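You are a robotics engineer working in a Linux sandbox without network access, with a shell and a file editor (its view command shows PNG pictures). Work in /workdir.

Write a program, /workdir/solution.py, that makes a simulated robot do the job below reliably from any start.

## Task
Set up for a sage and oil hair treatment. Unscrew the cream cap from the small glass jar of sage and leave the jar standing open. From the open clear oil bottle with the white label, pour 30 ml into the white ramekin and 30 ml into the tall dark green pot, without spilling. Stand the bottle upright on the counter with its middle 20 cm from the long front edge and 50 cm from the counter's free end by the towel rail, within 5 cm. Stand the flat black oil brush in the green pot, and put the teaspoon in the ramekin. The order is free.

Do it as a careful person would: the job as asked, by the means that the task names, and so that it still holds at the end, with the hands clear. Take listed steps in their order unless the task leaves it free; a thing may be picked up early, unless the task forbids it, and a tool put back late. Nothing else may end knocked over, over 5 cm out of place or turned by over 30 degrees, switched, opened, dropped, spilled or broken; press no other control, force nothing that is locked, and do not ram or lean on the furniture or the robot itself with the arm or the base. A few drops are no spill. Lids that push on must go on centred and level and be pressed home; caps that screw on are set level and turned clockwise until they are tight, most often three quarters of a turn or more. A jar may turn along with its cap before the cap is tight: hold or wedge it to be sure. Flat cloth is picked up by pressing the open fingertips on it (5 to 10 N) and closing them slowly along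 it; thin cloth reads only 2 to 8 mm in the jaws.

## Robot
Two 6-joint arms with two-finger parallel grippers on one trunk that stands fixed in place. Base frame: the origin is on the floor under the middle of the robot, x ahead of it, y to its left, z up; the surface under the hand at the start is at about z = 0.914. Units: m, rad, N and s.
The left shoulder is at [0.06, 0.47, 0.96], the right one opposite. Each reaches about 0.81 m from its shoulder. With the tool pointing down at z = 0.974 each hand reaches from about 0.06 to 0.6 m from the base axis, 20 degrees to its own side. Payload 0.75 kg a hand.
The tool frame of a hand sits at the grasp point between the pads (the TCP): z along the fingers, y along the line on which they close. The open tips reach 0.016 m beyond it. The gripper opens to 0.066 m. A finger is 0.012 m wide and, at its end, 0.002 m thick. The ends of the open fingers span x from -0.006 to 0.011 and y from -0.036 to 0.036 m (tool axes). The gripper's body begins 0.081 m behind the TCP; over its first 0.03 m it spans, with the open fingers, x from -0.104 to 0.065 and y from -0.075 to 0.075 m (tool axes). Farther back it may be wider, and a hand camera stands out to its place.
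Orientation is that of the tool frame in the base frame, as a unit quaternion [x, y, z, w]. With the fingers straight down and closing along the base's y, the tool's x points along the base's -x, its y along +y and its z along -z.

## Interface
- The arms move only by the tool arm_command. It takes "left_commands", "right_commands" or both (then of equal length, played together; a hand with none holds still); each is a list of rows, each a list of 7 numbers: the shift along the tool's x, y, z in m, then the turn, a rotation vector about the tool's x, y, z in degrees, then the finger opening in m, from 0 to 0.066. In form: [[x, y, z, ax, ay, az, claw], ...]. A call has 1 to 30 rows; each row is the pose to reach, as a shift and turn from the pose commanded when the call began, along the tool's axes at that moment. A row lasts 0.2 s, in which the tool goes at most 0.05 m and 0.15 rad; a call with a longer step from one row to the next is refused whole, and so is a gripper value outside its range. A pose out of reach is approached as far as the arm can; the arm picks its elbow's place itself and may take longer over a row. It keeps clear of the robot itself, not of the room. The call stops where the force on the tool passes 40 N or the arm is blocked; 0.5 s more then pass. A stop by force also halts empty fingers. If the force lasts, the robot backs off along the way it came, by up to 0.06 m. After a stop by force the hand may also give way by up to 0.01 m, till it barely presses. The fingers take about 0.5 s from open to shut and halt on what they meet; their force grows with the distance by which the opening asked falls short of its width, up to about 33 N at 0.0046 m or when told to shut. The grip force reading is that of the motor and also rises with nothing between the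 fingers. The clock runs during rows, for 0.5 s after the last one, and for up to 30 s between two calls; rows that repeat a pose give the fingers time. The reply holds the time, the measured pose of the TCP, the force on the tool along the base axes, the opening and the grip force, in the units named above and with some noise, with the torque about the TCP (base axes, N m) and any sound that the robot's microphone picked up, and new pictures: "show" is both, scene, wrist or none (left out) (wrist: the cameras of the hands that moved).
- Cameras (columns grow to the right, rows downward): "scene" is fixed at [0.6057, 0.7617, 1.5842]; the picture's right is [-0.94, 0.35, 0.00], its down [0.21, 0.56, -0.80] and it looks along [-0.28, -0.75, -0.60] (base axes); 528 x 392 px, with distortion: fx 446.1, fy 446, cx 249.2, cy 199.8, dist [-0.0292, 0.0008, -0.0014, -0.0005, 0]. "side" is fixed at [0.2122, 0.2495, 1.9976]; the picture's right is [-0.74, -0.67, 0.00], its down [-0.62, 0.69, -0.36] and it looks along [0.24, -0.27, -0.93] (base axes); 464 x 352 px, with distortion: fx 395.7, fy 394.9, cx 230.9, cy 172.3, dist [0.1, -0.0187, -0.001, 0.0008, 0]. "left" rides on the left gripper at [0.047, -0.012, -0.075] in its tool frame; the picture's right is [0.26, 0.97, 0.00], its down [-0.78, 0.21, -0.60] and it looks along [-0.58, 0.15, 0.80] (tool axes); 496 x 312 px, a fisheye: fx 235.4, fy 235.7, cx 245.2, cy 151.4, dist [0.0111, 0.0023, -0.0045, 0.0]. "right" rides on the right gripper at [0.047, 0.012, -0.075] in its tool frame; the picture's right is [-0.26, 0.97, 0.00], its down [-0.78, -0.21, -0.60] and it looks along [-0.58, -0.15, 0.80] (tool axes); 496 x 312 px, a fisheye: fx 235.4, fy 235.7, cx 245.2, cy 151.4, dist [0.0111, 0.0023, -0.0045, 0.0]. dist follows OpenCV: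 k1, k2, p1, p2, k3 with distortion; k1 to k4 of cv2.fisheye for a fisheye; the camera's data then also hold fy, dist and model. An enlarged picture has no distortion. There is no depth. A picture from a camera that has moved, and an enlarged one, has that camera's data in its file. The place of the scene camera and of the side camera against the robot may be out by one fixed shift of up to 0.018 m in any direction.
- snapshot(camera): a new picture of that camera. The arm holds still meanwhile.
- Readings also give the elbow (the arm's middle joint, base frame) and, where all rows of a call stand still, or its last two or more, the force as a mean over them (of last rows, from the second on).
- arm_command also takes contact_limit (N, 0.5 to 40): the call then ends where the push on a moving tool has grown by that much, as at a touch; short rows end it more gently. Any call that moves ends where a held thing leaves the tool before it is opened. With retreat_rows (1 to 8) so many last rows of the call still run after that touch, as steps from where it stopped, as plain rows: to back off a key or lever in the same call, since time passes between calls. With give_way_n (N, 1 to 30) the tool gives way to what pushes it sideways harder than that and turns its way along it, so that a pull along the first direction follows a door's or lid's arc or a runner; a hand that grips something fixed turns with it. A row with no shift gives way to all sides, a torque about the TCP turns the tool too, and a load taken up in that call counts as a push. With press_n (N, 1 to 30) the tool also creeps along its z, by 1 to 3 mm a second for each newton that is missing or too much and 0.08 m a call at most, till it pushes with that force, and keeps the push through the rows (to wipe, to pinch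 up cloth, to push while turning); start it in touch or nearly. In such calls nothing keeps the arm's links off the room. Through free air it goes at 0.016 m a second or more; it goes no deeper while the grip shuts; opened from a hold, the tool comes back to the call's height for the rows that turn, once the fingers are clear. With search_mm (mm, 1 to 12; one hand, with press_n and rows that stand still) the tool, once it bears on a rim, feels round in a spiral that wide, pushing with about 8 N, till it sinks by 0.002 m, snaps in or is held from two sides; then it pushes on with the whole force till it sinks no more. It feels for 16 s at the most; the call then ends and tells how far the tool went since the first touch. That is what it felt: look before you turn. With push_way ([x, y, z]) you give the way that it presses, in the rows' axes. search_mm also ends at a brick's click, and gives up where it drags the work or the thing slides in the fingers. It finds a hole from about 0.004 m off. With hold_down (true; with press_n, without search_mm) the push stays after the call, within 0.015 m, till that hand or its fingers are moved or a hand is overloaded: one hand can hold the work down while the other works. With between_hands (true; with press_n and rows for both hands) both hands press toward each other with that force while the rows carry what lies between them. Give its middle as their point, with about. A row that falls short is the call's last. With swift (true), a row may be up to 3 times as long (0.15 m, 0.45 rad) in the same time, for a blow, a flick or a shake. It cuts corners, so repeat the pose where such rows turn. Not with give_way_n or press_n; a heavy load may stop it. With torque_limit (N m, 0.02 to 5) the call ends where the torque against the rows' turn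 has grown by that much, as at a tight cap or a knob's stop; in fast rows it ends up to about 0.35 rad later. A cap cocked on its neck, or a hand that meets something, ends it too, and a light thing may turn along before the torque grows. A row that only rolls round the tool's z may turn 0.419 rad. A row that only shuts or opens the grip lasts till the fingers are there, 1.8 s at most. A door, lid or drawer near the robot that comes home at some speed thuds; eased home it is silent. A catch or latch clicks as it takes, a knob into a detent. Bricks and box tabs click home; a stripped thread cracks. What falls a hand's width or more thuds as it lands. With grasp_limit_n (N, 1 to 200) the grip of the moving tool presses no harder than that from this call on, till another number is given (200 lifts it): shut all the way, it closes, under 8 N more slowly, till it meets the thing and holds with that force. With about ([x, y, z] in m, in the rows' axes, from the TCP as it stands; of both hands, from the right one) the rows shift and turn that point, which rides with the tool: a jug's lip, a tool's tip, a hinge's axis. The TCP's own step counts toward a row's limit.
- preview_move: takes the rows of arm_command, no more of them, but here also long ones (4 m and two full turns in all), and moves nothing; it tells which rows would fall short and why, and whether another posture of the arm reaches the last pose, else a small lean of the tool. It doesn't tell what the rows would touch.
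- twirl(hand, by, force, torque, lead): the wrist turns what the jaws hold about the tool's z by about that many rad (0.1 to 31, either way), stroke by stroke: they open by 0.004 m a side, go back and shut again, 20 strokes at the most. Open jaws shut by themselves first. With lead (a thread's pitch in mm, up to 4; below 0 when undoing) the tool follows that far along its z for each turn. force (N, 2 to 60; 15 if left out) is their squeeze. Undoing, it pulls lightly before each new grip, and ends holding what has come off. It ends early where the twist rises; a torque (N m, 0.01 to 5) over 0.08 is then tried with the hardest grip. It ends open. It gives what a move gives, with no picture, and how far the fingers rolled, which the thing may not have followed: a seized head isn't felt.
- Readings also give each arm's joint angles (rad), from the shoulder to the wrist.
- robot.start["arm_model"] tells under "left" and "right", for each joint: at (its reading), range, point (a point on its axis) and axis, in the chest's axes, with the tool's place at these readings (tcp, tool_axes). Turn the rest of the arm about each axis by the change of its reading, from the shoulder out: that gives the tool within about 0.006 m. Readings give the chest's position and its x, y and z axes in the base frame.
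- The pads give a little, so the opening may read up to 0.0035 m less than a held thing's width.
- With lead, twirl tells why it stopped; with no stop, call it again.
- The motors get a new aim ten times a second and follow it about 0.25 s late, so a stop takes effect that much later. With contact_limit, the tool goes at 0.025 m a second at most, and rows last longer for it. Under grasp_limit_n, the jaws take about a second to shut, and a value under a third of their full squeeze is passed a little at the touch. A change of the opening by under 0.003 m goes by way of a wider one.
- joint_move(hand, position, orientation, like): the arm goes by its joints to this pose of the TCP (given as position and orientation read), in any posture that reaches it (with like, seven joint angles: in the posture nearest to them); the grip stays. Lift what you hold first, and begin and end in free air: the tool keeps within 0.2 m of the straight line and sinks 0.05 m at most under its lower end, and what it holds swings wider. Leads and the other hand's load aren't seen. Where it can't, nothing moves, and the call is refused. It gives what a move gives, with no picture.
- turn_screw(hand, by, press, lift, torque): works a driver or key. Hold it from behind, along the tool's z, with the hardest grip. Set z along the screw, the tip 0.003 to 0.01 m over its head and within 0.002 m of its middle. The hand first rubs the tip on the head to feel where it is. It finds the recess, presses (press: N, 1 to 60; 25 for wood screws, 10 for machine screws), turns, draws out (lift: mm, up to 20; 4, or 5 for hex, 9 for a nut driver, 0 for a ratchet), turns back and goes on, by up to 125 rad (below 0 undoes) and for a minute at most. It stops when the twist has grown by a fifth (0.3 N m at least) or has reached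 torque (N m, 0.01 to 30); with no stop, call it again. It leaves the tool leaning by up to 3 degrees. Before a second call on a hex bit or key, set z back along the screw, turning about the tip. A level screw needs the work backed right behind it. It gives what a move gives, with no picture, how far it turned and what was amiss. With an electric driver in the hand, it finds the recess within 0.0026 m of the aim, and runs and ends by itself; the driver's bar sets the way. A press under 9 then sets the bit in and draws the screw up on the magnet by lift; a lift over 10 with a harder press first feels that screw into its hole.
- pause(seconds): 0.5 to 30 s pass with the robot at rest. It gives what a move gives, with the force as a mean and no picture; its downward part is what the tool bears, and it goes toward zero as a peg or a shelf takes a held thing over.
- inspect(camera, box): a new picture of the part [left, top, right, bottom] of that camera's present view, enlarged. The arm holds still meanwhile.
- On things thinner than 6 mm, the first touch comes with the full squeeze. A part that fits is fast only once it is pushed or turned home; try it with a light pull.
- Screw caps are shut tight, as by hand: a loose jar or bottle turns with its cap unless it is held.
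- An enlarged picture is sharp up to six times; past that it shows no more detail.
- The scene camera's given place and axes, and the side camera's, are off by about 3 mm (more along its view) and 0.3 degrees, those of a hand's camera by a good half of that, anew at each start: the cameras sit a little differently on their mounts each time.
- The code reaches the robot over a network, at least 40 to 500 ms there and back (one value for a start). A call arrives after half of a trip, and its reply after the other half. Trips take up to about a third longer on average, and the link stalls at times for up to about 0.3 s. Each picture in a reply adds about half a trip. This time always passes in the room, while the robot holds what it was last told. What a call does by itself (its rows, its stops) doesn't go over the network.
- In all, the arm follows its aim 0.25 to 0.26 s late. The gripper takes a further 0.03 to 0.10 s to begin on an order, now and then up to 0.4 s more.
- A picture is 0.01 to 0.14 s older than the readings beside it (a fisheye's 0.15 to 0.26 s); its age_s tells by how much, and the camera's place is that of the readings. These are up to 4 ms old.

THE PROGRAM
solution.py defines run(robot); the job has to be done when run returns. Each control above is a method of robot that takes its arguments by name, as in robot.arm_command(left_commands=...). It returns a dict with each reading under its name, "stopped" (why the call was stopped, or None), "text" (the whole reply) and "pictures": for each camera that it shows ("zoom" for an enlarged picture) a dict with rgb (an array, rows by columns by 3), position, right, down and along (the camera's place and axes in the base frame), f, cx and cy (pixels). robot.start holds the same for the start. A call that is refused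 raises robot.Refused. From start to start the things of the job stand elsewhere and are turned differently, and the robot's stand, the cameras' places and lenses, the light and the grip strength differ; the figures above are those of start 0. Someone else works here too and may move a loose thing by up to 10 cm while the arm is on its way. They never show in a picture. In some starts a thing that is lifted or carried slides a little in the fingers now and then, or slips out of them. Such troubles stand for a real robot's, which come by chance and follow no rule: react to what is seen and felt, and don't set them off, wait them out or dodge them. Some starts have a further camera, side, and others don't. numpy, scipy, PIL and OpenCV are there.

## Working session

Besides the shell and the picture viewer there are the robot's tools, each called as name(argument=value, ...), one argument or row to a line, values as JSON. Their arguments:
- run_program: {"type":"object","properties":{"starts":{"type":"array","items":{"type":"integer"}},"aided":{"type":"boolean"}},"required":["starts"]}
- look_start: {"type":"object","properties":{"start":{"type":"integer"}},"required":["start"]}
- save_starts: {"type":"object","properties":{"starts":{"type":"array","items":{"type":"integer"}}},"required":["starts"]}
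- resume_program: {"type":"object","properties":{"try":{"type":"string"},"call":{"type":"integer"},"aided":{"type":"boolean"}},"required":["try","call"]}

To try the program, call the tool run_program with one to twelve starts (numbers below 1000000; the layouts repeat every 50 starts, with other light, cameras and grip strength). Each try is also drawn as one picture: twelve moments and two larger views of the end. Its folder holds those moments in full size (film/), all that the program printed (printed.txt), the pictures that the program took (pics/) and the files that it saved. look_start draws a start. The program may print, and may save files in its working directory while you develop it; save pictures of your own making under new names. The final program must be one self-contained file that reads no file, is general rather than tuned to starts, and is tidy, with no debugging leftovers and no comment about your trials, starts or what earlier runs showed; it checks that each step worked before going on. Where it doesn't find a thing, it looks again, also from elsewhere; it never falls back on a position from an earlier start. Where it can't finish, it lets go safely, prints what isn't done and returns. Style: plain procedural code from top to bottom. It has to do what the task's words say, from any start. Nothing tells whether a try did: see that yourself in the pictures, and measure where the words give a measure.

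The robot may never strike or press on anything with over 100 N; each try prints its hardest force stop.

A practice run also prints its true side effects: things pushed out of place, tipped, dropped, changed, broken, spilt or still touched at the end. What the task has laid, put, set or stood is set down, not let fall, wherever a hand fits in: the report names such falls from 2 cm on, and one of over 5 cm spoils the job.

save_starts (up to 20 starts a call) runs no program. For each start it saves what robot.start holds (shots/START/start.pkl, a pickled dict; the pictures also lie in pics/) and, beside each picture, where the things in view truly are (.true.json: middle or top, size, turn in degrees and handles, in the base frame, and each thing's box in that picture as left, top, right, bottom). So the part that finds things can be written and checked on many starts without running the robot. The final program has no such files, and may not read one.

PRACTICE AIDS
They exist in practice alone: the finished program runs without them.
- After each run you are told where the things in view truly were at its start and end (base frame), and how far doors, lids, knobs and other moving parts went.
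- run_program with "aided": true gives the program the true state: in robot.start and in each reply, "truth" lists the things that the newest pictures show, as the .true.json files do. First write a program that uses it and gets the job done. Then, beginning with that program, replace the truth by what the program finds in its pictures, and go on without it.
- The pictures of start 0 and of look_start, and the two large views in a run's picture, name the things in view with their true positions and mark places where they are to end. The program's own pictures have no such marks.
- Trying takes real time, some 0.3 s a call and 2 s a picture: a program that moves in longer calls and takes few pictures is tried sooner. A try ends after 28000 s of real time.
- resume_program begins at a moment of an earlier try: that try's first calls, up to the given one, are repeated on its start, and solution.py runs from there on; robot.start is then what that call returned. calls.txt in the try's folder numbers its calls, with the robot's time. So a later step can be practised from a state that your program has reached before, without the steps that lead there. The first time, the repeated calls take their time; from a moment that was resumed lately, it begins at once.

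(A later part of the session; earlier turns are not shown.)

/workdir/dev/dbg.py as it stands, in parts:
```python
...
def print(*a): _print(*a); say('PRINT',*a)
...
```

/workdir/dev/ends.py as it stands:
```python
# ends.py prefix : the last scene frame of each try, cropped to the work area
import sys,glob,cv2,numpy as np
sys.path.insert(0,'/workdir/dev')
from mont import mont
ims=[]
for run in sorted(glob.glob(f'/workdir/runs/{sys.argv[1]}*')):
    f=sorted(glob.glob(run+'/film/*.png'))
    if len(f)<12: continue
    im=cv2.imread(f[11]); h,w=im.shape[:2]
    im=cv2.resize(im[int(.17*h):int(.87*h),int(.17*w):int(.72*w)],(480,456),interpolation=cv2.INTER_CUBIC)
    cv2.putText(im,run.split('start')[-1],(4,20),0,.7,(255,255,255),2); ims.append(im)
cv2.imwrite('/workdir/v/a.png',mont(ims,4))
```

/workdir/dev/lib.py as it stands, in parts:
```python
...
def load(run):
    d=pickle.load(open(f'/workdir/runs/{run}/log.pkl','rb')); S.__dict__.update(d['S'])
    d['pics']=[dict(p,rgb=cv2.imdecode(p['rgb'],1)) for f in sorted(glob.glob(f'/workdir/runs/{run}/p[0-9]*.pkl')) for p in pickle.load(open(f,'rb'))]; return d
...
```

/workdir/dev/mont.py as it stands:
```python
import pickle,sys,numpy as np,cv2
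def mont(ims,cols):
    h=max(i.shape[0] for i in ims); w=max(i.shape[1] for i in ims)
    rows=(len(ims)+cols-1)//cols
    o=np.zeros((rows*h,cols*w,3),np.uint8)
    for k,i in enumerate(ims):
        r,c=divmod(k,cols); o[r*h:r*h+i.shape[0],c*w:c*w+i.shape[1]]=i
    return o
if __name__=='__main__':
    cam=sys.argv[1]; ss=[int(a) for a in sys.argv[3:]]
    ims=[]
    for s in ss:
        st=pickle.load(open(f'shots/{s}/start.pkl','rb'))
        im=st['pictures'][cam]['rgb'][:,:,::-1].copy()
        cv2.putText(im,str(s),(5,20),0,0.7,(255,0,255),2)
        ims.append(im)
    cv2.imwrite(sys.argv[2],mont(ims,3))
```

View /workdir/runs/033_start632/film.png

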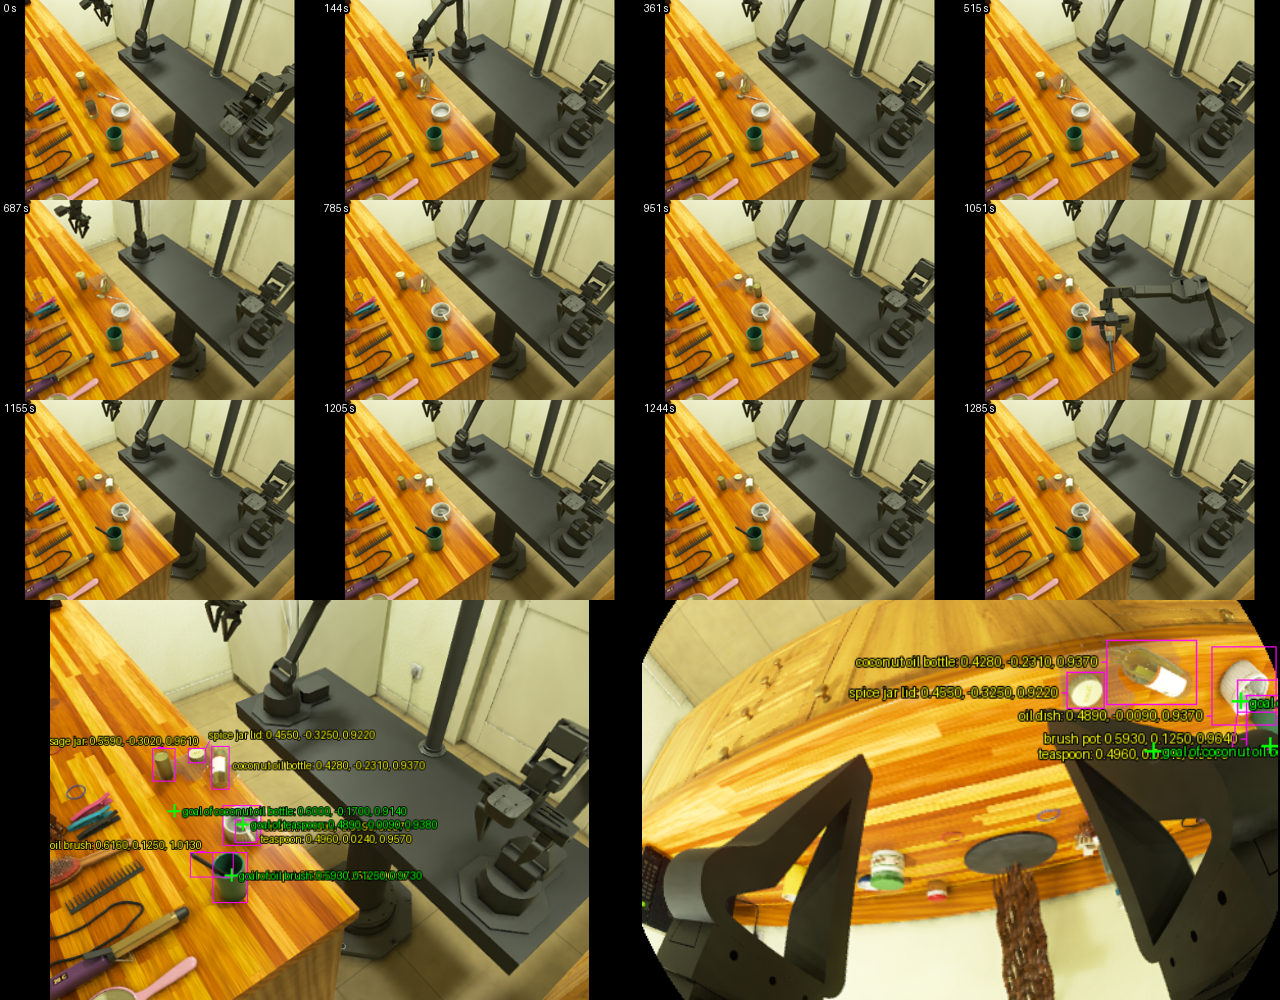

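```bash
cd /workdir; python3 - <<'E'
import glob,cv2,sys,numpy as np,os,json
sys.path.insert(0,'dev')
from mont import mont
run='runs/033_start632'
calls=[l.split() for l in open(run+'/calls.txt')]
shots=[(int(c[0]),c[1]) for c in calls if c[3] in('snapshot','inspect')]
files=sorted([f for f in glob.glob(run+'/pics/*.png') if not os.path.basename(f).startswith('000')],key=lambda f:int(os.path.basename(f).split('_')[0]))
ims=[]
for (n,t),f in zip(shots,files):
    if 40<=n<=100:
        j=json.load(open(f[:-4]+'.json')); print(n,t,os.path.basename(f),np.round(j['position'],3),np.round(j['along'],2))
        if 'right' in f or (n in(64,70,88,89)):
            im=cv2.resize(cv2.imread(f),(496,312)); cv2.putText(im,f'{n} t{t}',(4,16),0,.55,(255,255,255),2); ims.append(im)
cv2.imwrite('v/a.png',mont(ims[:12],3))
E
cat src/f_look.py
```

```text
40 84.5 052_right.png [ 0.524 -0.211  0.978] [0.58 0.77 0.25]
45 92.0 058_right.png [ 0.464 -0.07   0.974] [ 0.97 -0.14  0.21]
48 98.8 062_right.png [ 0.518 -0.203  0.975] [0.64 0.72 0.26]
52 103.7 067_right.png [ 0.541 -0.184  0.964] [0.57 0.78 0.25]
63 116.9 080_right.png [ 0.557 -0.153  0.987] [0.58 0.77 0.26]
64 118.6 081_scene.png [0.762 0.623 1.756] [-0.4  -0.54 -0.74]
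65 118.8 082_side.png [0.313 0.201 2.036] [ 0.15 -0.23 -0.96]
69 124.7 086_right.png [ 0.422 -0.303  1.018] [0.48 0.84 0.26]
70 125.7 087_scene.png [0.762 0.623 1.756] [-0.4  -0.54 -0.74]
71 125.9 088_side.png [0.313 0.201 2.036] [ 0.15 -0.23 -0.96]
88 144.4 107_scene.png [0.762 0.623 1.756] [-0.4  -0.54 -0.74]
89 144.7 108_side.png [0.313 0.201 2.036] [ 0.15 -0.23 -0.96]
90 145.0 109_zoom.png [0.762 0.623 1.756] [-0.4  -0.54 -0.74]
91 145.2 110_zoom.png [0.313 0.201 2.036] [ 0.15 -0.23 -0.96]
93 151.3 112_right.png [ 0.322 -0.207  0.97 ] [ 0.95 -0.22  0.2 ]
94 152.0 113_zoom.png [0.762 0.623 1.756] [-0.4  -0.54 -0.74]
95 152.2 114_zoom.png [0.313 0.201 2.036] [ 0.15 -0.23 -0.96]
99 162.8 120_scene.png [0.762 0.623 1.756] [-0.4  -0.54 -0.74]
100 163.0 121_side.png [0.313 0.201 2.036] [ 0.15 -0.23 -0.96]


# ---------------------------------------------------------------- keeping track of the things

THINGS = ("pot", "ramekin", "jar", "bottle", "brush", "spoon")
OUTWARD = {"left": 1, "right": -1}
BRISTLES_START, BRUSH_END = 0.075, 0.1

# Where a hand's camera overlooks the counter: x, y (outward), z, heading from straight out of the shoulder, pitch, roll.
LOOKOUTS = ((0.33, 0.22, 1.12, 0, 90, 0), (0.43, 0.22, 1.12, 0, 78, 90), (0.42, 0.12, 1.12, 0, 65, 0),
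            (0.48, 0.08, 1.16, -30, 30, -90), (0.45, 0.16, 1.16, 30, 30, 90), (0.4, 0.16, 1.16, 0, 45, 150))


def heading(hand, point):
    return np.arctan2(point[..., 1] - SHOULDER[hand][1], point[..., 0] - SHOULDER[hand][0])


def overlook(hand):
    """Pictures of the counter from the hand's camera."""
    pictures, side = [], OUTWARD[hand]
    for x, y, z, yaw, pitch, roll in LOOKOUTS:
        point = np.array([x, side * y, z])
        options = postures(hand, shift(point) @ aim(heading(hand, point) + side * rad(yaw), rad(pitch), -side * rad(roll)))
        if np.isfinite(strain(options).min()):
            travel(hand, options[strain(options).argmin()], tolerance=0.05)
            pictures.append(hand_picture(hand))
    park(hand)
    return pictures


def park(hand):
    if np.abs(joints(hand) - READY).max() > rad(8):
        travel(hand, READY, OPEN, tolerance=0.05)


def map_tiles(camera):
    """Enlarged pictures that cover the counter, with no more layers than the map needs."""
    tiles = []
    for x, y in zip(*combos((0.37, 0.62), (-0.42, -0.1, 0.22))):
        tile = fixed_picture(camera, [(x + dx, y + dy, COUNTER) for dx in (-0.13, 0.13) for dy in (-0.17, 0.17)])
        if tile:
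            tiles.append(dict(tile, colours=None, plain=None, even=None))
    return tiles


def overlook_with_both(tiles):
    """Calibrates both arms on the map and finds the counter's edges. Gives the hands' pictures from above."""
    views = [picture for hand in HANDS for picture in overlook(hand)]
    if min(len(S.sightings[hand]) for hand in HANDS) < 3:
        raise GiveUp("the hand cameras cannot find their place on the counter")
    place_map(tiles + list(S.fixed.values()) + views)
    find_counter(list(S.fixed.values()) + views)
    sharpen_counter(list(S.fixed.values()) + views)
    return [view for view in views if view["pose"][2, 2] < -0.6]


def survey():
    """Maps the counter, calibrates both arms on the map and finds the things."""
    S.fixed = {camera: prepare(dict(picture, camera=camera, pose=camera_pose(picture)))
               for camera, picture in S.robot.start["pictures"].items() if camera not in HANDS}
    main = "side" if "side" in S.fixed else "scene"
    find_counter(list(S.fixed.values()))
    tiles = map_tiles(main)
    build_map(tiles + [S.fixed[main]])
    for camera, picture in S.fixed.items():
        pose = picture["pose"]
        if camera != main and register(picture)[0] < 0.6:
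            picture["pose"] = pose
    pictures = overlook_with_both(tiles) + [fixed_picture(camera) for camera in S.fixed]
    for name in THINGS:
        pose = find(name, pictures)
        if pose is not None:
            S.place[name] = pose
    build_map(tiles + [S.fixed[main]])


def track(name, pictures):
    """Finds the thing at or near its last place. Tells whether it is found or merely hidden."""
    known = S.place[name]
    pose, quality, share = refit(name, pictures, known)
    hidden = share < 0.15
    if hidden or quality < CLEAR[name] + 0.15:
        elsewhere = find(name, pictures, known, 0.1 + (CLEAR[name] if hidden else quality))
        if elsewhere is None and (hidden or quality < CLEAR[name]):
            return hidden or quality > CLEAR[name] - 0.1
        pose = pose if elsewhere is None else elsewhere
    if name in ROUND:
        pose[:3, :3] = known[:3, :3]
    S.label_known &= name != "bottle" or norm(pose[:3, 3] - known[:3, 3]) < 0.015
    S.place[name] = pose
    return True


def lose(name):
    S.lost[name] = S.place.pop(name)
    raise GiveUp(f"the {name} is no longer where it was")


def check_place(name, pictures=()):
    """Measures the thing's place anew, in close-ups and in these pictures."""
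    if not track(name, close_ups(S.place[name]) + list(pictures)):
        lose(name)


def look_over():
    """Checks with the fixed cameras that the things which they can see have not been moved."""
    pictures = [fixed_picture(camera) for camera in S.fixed]
    for name in sorted(set(S.place) - S.stowed):
        known = S.place[name]
        pose, quality, share = refit(name, pictures, known)
        if share > 0.5 and (quality < CLEAR[name] + 0.1 or norm(pose[:3, 3] - known[:3, 3]) > 0.01):
            track(name, close_ups(S.place[name]))
            if norm(S.place[name][:3, 3] - known[:3, 3]) < (0.03 if name == "bottle" else 0.012):
                S.place[name] = known


def close_ups(pose):
    """Enlarged pictures of the fixed cameras round this place."""
    corners = apply(shift(pose[:3, 3]), np.array(combos([-0.12, 0.12], [-0.12, 0.12], [0, 0.1])).T)
    return [picture for picture in (fixed_picture(camera, corners) for camera in S.fixed) if picture]


def look_down_on(pose):
    """A picture of this place from a free hand, in a list that is empty if no hand gets there."""
    turn, pitch, height = combos(rad([0, -30, 30]), rad([90, 75, 60, 45]), [0.25, 0.29])
    options = []
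    for hand in set(HANDS) - set(S.held):
        aimed = shift(*pose[:2, 3], COUNTER) @ aim(heading(hand, pose[:3, 3]) + turn, pitch)
        poses = aimed @ shift(0, 0, -height / np.sin(pitch))
        cost, q = rate(hand, poses[:, None], OPEN)
        cost += height / np.sin(pitch) / 0.05
        options.append((cost.min(), hand, q[cost.argmin(), 0]))
    cost, hand, q = min(options, default=(np.inf, None, None))
    if np.isinf(cost):
        return []
    travel(hand, q, OPEN, tolerance=0.05)
    picture = hand_picture(hand)
    park(hand)
    return [picture]


def counter_spots():
    return [shift(S.edge + 0.14, S.end - y, COUNTER) for y in (0.55, 0.35, 0.15, 0.75)]


def search(name):
    """Looks for a thing spot by spot, from the fixed cameras and from the hands. Tells whether it is found."""
    near, spots = S.lost.get(name), counter_spots()
    if near is not None:
        spots = [shift(*near[:2, 3], COUNTER)] + sorted(spots, key=lambda spot: norm(spot[:2, 3] - near[:2, 3]))
    pictures = [fixed_picture(camera) for camera in S.fixed]
    for spot in spots:
        for look in (close_ups, look_down_on):
            pictures += look(spot)
            pose = find(name, pictures, near if spot is spots[0] else None)
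            if pose is not None:
                S.place[name] = pose
                S.label_known &= name != "bottle"
                return True
    return False


def need(name):
    if name not in S.place and not search(name):
        raise GiveUp(f"the {name} cannot be found")


def look_again():
    """Measures the places of all things on the counter anew, from above as well."""
    pictures = [picture for spot in counter_spots() for picture in look_down_on(spot)]
    pictures += [fixed_picture(camera) for camera in S.fixed]
    for name in sorted(set(S.place) - S.stowed):
        if not track(name, pictures):
            S.lost[name] = S.place.pop(name)
            if not search(name):
                S.place[name] = S.lost[name]


def look_at(name, hand):
    """Measures the place of the thing in front of the hand anew."""
    picture = hand_picture(hand)
    if name == "bottle":
        if not see_bottle(picture):
            check_place(name)
            if not see_bottle(picture, 0.1):
                lose(name)
        return
    pose, quality, share = refit(name, [picture], S.place[name])
    if quality > CLEAR[name] + 0.15 and share > 0.3:
        S.place[name] = pose
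    else:
        check_place(name, [picture])


def see_bottle(picture, credit=0.0):
    """Measures the standing bottle and its label in a picture from its side. Tells whether it is there.

    A fit that agrees with the known place may be poorer by the credit.
    """
    spread = [0.004, 0.001, 0.002, 0, 0, rad(5)]
    rough, outline_shows = find_shoulder(picture, S.place["bottle"])
    pose = turn_to_label(picture, fit_bottle(picture, turn_to_label(picture, rough), spread)[0])
    starts = [pose] + [shift(rough[:3, 3] - pose[:3, 3] + z * UP) @ pose for z in (-0.003, 0.003)]
    pose, quality = max((fit_bottle(picture, start, spread) for start in starts), key=lambda pair: pair[1])
    if quality + credit * (norm((pose - S.place["bottle"])[:2, 3]) < 0.01) < max(0.83, 1.55 - outline_shows):
        return False
    pose[2, 3] = COUNTER
    S.place["bottle"], S.label_known = pose, True
    return True


def sight_cost(grips):
    """How badly the hand's camera sees the bristles, for poses of the brush in the tool frame."""
    ray = apply(grips, [(BRUSH_END, 0, 0.005)])[..., 0, :] - HAND_CAMERA
    return np.interp(np.degrees(np.arctan2(-ray[..., 0], ray[..., 2])), [0, 52, 56, 62, 72, 75, 80], [30, 12, 2, 0, 0, 12, 30])


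def see_bristles(hand, picture):
    """Finds how the held brush has swung and slid, by the step from its dark head to its pale bristles.

    Tells whether they show.
    """
    def at(image, x, y):
        return sample(picture, image, apply(tool_pose(hand) @ grips, np.c_[x, open_side * y, np.full(len(x), 0.005)]))[0]

    grip, light = S.held[hand][1], np.log(picture["even"][..., 1] + 0.03)
    open_side = -np.sign((inv(grip) @ picture["mount"])[1, 3])
    swing, skew, slide = combos(rad(np.arange(-30, 60, 0.5)), rad(np.arange(-2, 2.1, 0.5)), np.arange(-4, 5) * 0.003)
    grips = PADS @ spin(1, swing) @ spin(2, skew) @ inv(PADS) @ grip @ shift(slide, 0, 0)
    x, y = combos([0.003, 0.01, 0.018], np.linspace(0, 0.014, 5))
    colour = at(picture["colours"], BRISTLES_START + x, y)
    step = np.clip((at(light, BRISTLES_START + x, y) - at(light, BRISTLES_START - x, y)) / 0.7, -1, 1)
    clearness = (step * colour[..., SOLID] * ramp(colour[..., GREEN], 1, 0.5)).mean(1)
    x, y = np.array([(0.01, 0.0055), (0.03, 0.0055), (0.05, 0.018), (0.06, 0.018), (0.07, 0.018), (0.09, 0.018)]).T
    side = np.tanh(np.abs(at(light, x, y + 0.0015) - at(light, x, y - 0.0015)) / 0.5).mean(1)
    best = (clearness + 0.3 * side - 0.02 * ((slide / 0.005) ** 2 + (skew / rad(1.5)) ** 2) - 0.15 * np.abs(swing)).argmax()
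    seen = clearness[best] > (0.5 if abs(swing[best]) < rad(2) else 0.6)
    if seen:
        S.held[hand] = ("brush", grips[best])
    return seen


def see_held_bottle(picture, expected):
    """The pose of the bottle in the picture of the hand that holds it, where it may have slid down, and how well it fits."""
    pose, quality, miss = fit_label(picture, expected, expected)
    if quality > 0.8 and miss < 0.0003:
        return expected, quality
    quality += 0.02
    for slide in (0, 0.017, 0.034, 0.05):
        if slide == 0 or quality < 0.85:
            slid = expected @ shift(0, 0, -slide)
            rough = fit_bottle(picture, slid, [0.003, 0.001, 0.007, rad(0.3), rad(2.5), rad(4)])[0]
            fine, share, _ = fit_label(picture, rough, slid)
            doubt = slide and 3 * slide + 0.5 * (find_shoulder(picture, pose)[1] - find_shoulder(picture, fine)[1])
            if share - doubt > quality:
                pose, quality = fine, share
    closer, share, _ = fit_label(picture, pose, pose)
    return closer if share > quality + 0.02 else pose, quality


def look_in_hand(hand):
    """Measures how the held thing sits in the fingers."""
    check_grip(hand)
    picture = hand_picture(hand)
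    name, grip = S.held[hand]
    tool = tool_pose(hand)
    pose, quality = tool @ grip, 0
    if name == "bottle" and by_neck(grip):
        views = [(view, pose) for view in close_ups(pose)]
        change, quality, _ = fit(name, views, np.array([0.003, 0.002, 0.007, rad(2), rad(10), 0]), inv(grip) @ PADS)
        pose, quality = pose @ change, quality + 0.15
    elif name == "bottle":
        pose, quality = see_held_bottle(picture, pose)
    elif name == "spoon":
        spread = np.array([0.004, 0.0015, 0.001, 0, rad(4), rad(0.7)])
        change, quality, _ = fit(name, [(picture, pose)], spread, inv(grip) @ PADS, stay=0.1)
        pose = pose @ change
    elif name == "brush" and sight_cost(grip) < 20:
        see_bristles(hand, picture)
    if quality > 0.65:
        S.held[hand] = (name, inv(tool) @ pose)
    return picture
```

View /workdir/v/a.png

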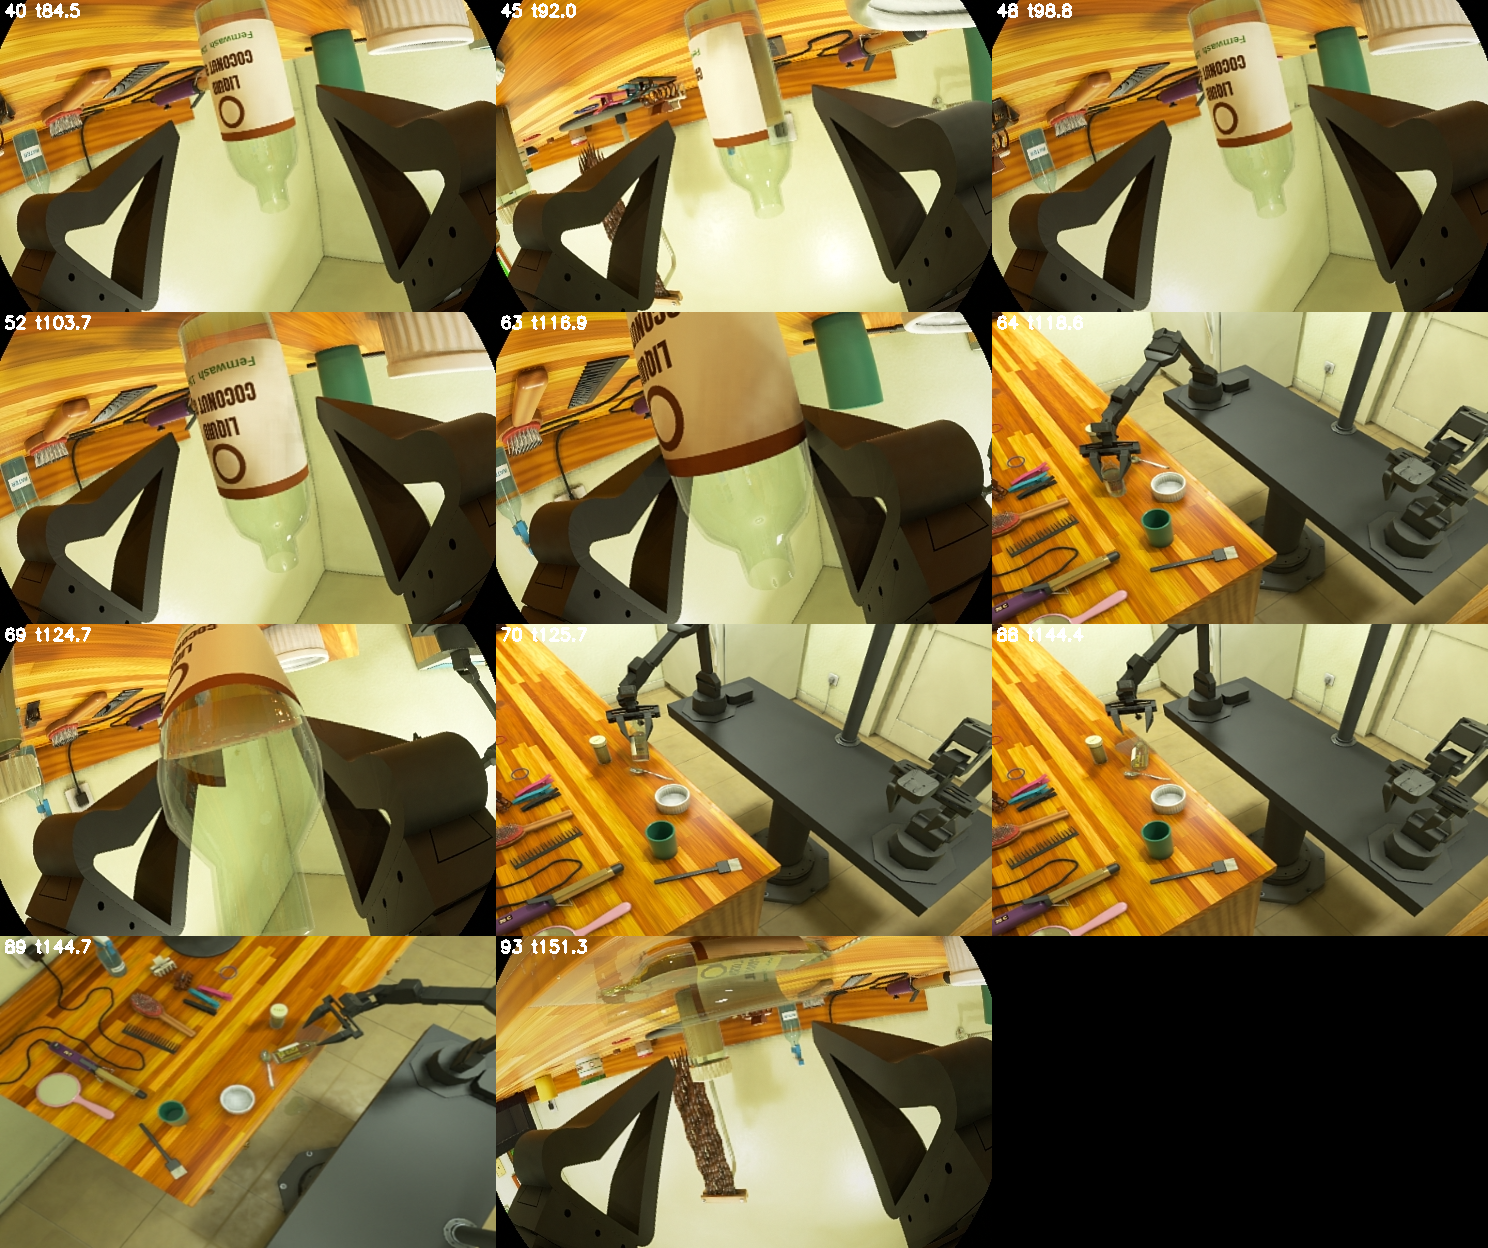

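```bash
cd /workdir; python3 dev/gauges.py 033 0 6; cp v/a.png v/g1.png; python3 dev/gauges.py 033 6 12; cp v/a.png v/g2.png; python3 dev/ends.py 033; cp v/a.png v/e.png; sed -n 70,200p src/e_oil.py
```

```text
623 12
624 9
625 11
626 9
627 17
628 9
629 9
630 8
631 9
632 0
633 8
634 8
    for scale in (1, 0.4):
        frame = toward_camera(picture, pose)[1]
        change, quality, _ = fit("bottle", [(bare, pose)], scale * np.array(spread), frame, label_edges)
        pose = pose @ change
    return pose, quality


def fit_label(picture, pose, expected):
    """Sets the label's edges exactly on the picture's.

    Gives the pose, the share of those in view that fits and how far they were off.
    """
    spread = np.array([0.003, 0.001, 0.006, rad(0.3), rad(1.5), rad(4)])
    frame, image, first_miss = toward_camera(picture, pose)[1], np.log(picture["even"] + 0.05), None
    for reach in (0.002, 0.0014, 0.001, 0.0008, 0.0008):
        points, normals, kinds = label_edges("bottle", toward_camera(picture, pose)[0])
        points, normals = points[kinds == SOLID], normals[kinds == SOLID]
        offsets = np.linspace(-1, 1, 33) * (reach + 0.0003)
        across, seen = sample(picture, image, apply(pose, points[:, None] + offsets[:, None] * normals[:, None]))
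        slope = norm(np.gradient(across, offsets, axis=1), axis=-1) * np.exp(-(offsets / reach) ** 2) + 1e-3
        found, trust = slope ** 4 @ offsets / (slope ** 4).sum(1), np.tanh(slope.max(1) / 200) * seen.all(1)
        normals = normals @ frame[:3, :3]
        jacobian = np.c_[normals, np.cross(apply(inv(frame), points), normals)]
        drift, step = untwist(inv(expected @ frame) @ pose @ frame), np.zeros(6)
        for _ in range(4):
            weighted = jacobian.T * trust / (1 + (5 * (found - jacobian @ step) / reach) ** 2) / 0.0005 ** 2
            step = np.linalg.solve(weighted @ jacobian + np.diag(spread ** -2), weighted @ found - drift / spread ** 2)
        pose = pose @ frame @ twist(step) @ inv(frame)
        first_miss = first_miss or np.percentile(np.abs(jacobian @ step), 80)
    fitting = trust * (np.abs(found - jacobian @ step) < 0.0003)
    return pose, fitting.mean() / max(seen.all(1).mean(), 0.55), first_miss


def label_ink(angles, heights):
    """What ink on the label (1) and its absence (-0.3) speak for; 0 where the label leaves a gap."""
    across = np.abs(wrap(angles - WINDOW_MIDDLE - np.pi))
    ring = np.hypot(across * BOTTLE_RADIUS, heights - LOGO_HEIGHT)
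    ink = ((heights > BAND_FOOT) & (heights < LABEL_TOP)) | ((ring > LOGO_INSIDE) & (ring < LOGO_OUTSIDE))
    text = sum((across < rad(half)) & (np.abs(heights - z) < 0.0037) for half, z in ((24, 0.0523), (47, 0.04)))
    return np.where(ink, 1.0, np.where(text, 0.5, -0.3)) * (across < np.pi - WINDOW_HALF) * (heights < LABEL_TOP)


def turn_to_label(picture, pose):
    """The bottle's pose, turned about its axis so that the label's print lies where the picture shows it."""
    eye = toward_camera(picture, pose)[0]
    angles = np.arctan2(eye[1], eye[0]) + rad(np.arange(-64, 65, 2.0))
    heights = np.arange(0.028, 0.0975, 0.001)[:, None]
    green = sample(picture, np.log(picture["even"][..., 1] + 0.03), apply(pose, on_wall(angles, heights)))[0]
    dark = ramp(cv2.dilate(green, np.ones((9, 1)), anchor=(0, 8)) - green, 0.15, 0.65)
    turns = rad(np.arange(0, 360, 2.0))
    ink = label_ink(angles - turns[:, None, None], heights[5:-5])
    score = np.max([(ink * (dark[k:k + ink.shape[1]] - 0.45 * (ink > 0))).sum((1, 2)) for k in range(11)], 0)
    return pose @ spin(2, np.angle(np.exp(1j * turns[score > score.max() - 1]).mean()))


def window_angle(grip):
    """How far the gap in the label is from facing the hand's camera, for poses of the bottle in the tool frame."""
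    return np.abs(wrap(np.arctan2(-grip[..., 2, 1], -grip[..., 2, 0]) - WINDOW_MIDDLE))


def oil_level(picture, pose, low, high):
    """How high, from low to high, the oil stands in the nearly upright bottle. None if it does not show.

    The level is an edge right across the label's gap, more amber below. The far side's brown band counts less.
    """
    eye = toward_camera(picture, pose)[0]
    angles = np.arctan2(eye[1], eye[0]) + rad(np.arange(-55, 56, 1.0))
    angles = angles[np.abs(wrap(angles - WINDOW_MIDDLE)) < WINDOW_HALF - rad(5)]
    if len(angles) < 8:
        return None
    levels = np.arange(low - 0.001, high + 0.001, 0.0002)
    foot = apply(pose, on_wall(angles, 0.0, OIL_RADIUS))
    near = on_wall(angles, levels[:, None] + (pose[2, 3] - foot[:, 2]) / pose[2, 2], OIL_RADIUS)
    ray = near - eye
    far_height = near[..., 2] - 2 * ray[..., 2] * (near * ray)[..., :2].sum(-1) / (ray ** 2)[..., :2].sum(-1)
    wall = sample(picture, np.log(picture["even"] + 0.05), apply(pose, near))[0]
    colour = cv2.blur(np.dstack([3 * (wall[..., 0] - wall[..., 1]), wall[..., 1]]), (3, 3))
    step = -np.gradient(colour, axis=0)
    edge = 0.7 * np.tanh(norm(step, axis=-1) / 0.04) + 0.3 * np.tanh(step[..., 0] / 0.03)
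    score = blur(edge * np.where(np.abs(far_height - LABEL_TOP) < 0.004, 0.7, 1), 2.5).mean(1)
    best = (score + 6 * levels).argmax()
    return levels[best] if score[best] > 0.3 else None


def read_oil(hand, picture, least, most):
    """Reads how many millilitres are left in the held bottle. What is gone counts for the vessel being filled."""
    pose = tool_pose(hand) @ S.held[hand][1]
    level = oil_level(picture, pose, *(BOTTLE_FLOOR + np.array([least, most]) / ML_PER_METRE))
    turned = not S.filling and (inv(pose) @ turn_to_label(picture, pose))[0, 0] < 0.7
    if level is None or fit_label(picture, pose, pose)[1] < (0.92 if turned else 0.72):
        raise GiveUp("the oil's level does not show")
    left = (level - BOTTLE_FLOOR) * ML_PER_METRE
    if S.filling:
        S.poured[S.filling] += S.oil - left
    S.oil, S.filling = left, None


def outflow(tilt, seconds):
    """The millilitres that run out in this time. The flow goes with the square of what stands above the lip."""
    z = np.arange(BOTTLE_FLOOR, BOTTLE_TOP, 0.0005)
    radius, tilt = np.interp(z, *BOTTLE_INSIDE.T), np.asarray(tilt)[..., None]
    fill = np.clip((((BOTTLE_TOP - z) * np.cos(tilt) + 0.0017) / np.sin(tilt) - LIP_RADIUS) / radius, -1, 1)
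    kept = 1e6 * 0.0005 * (radius ** 2 * (np.arcsin(fill) + fill * np.sqrt(1 - fill ** 2) + np.pi / 2)).sum(-1)
    excess = np.maximum(S.oil - kept, 0)
    return excess - excess / (1 + 0.0174 * (seconds + 1.25) * excess)


def tilt_for(amount):
    """The tilt, as the arm reads it, at which this many millilitres run out in the usual time."""
    tilts = rad(np.arange(60, 115, 0.1))
    return np.interp(amount, outflow(tilts, 2.0), tilts) - S.tilt_error
```

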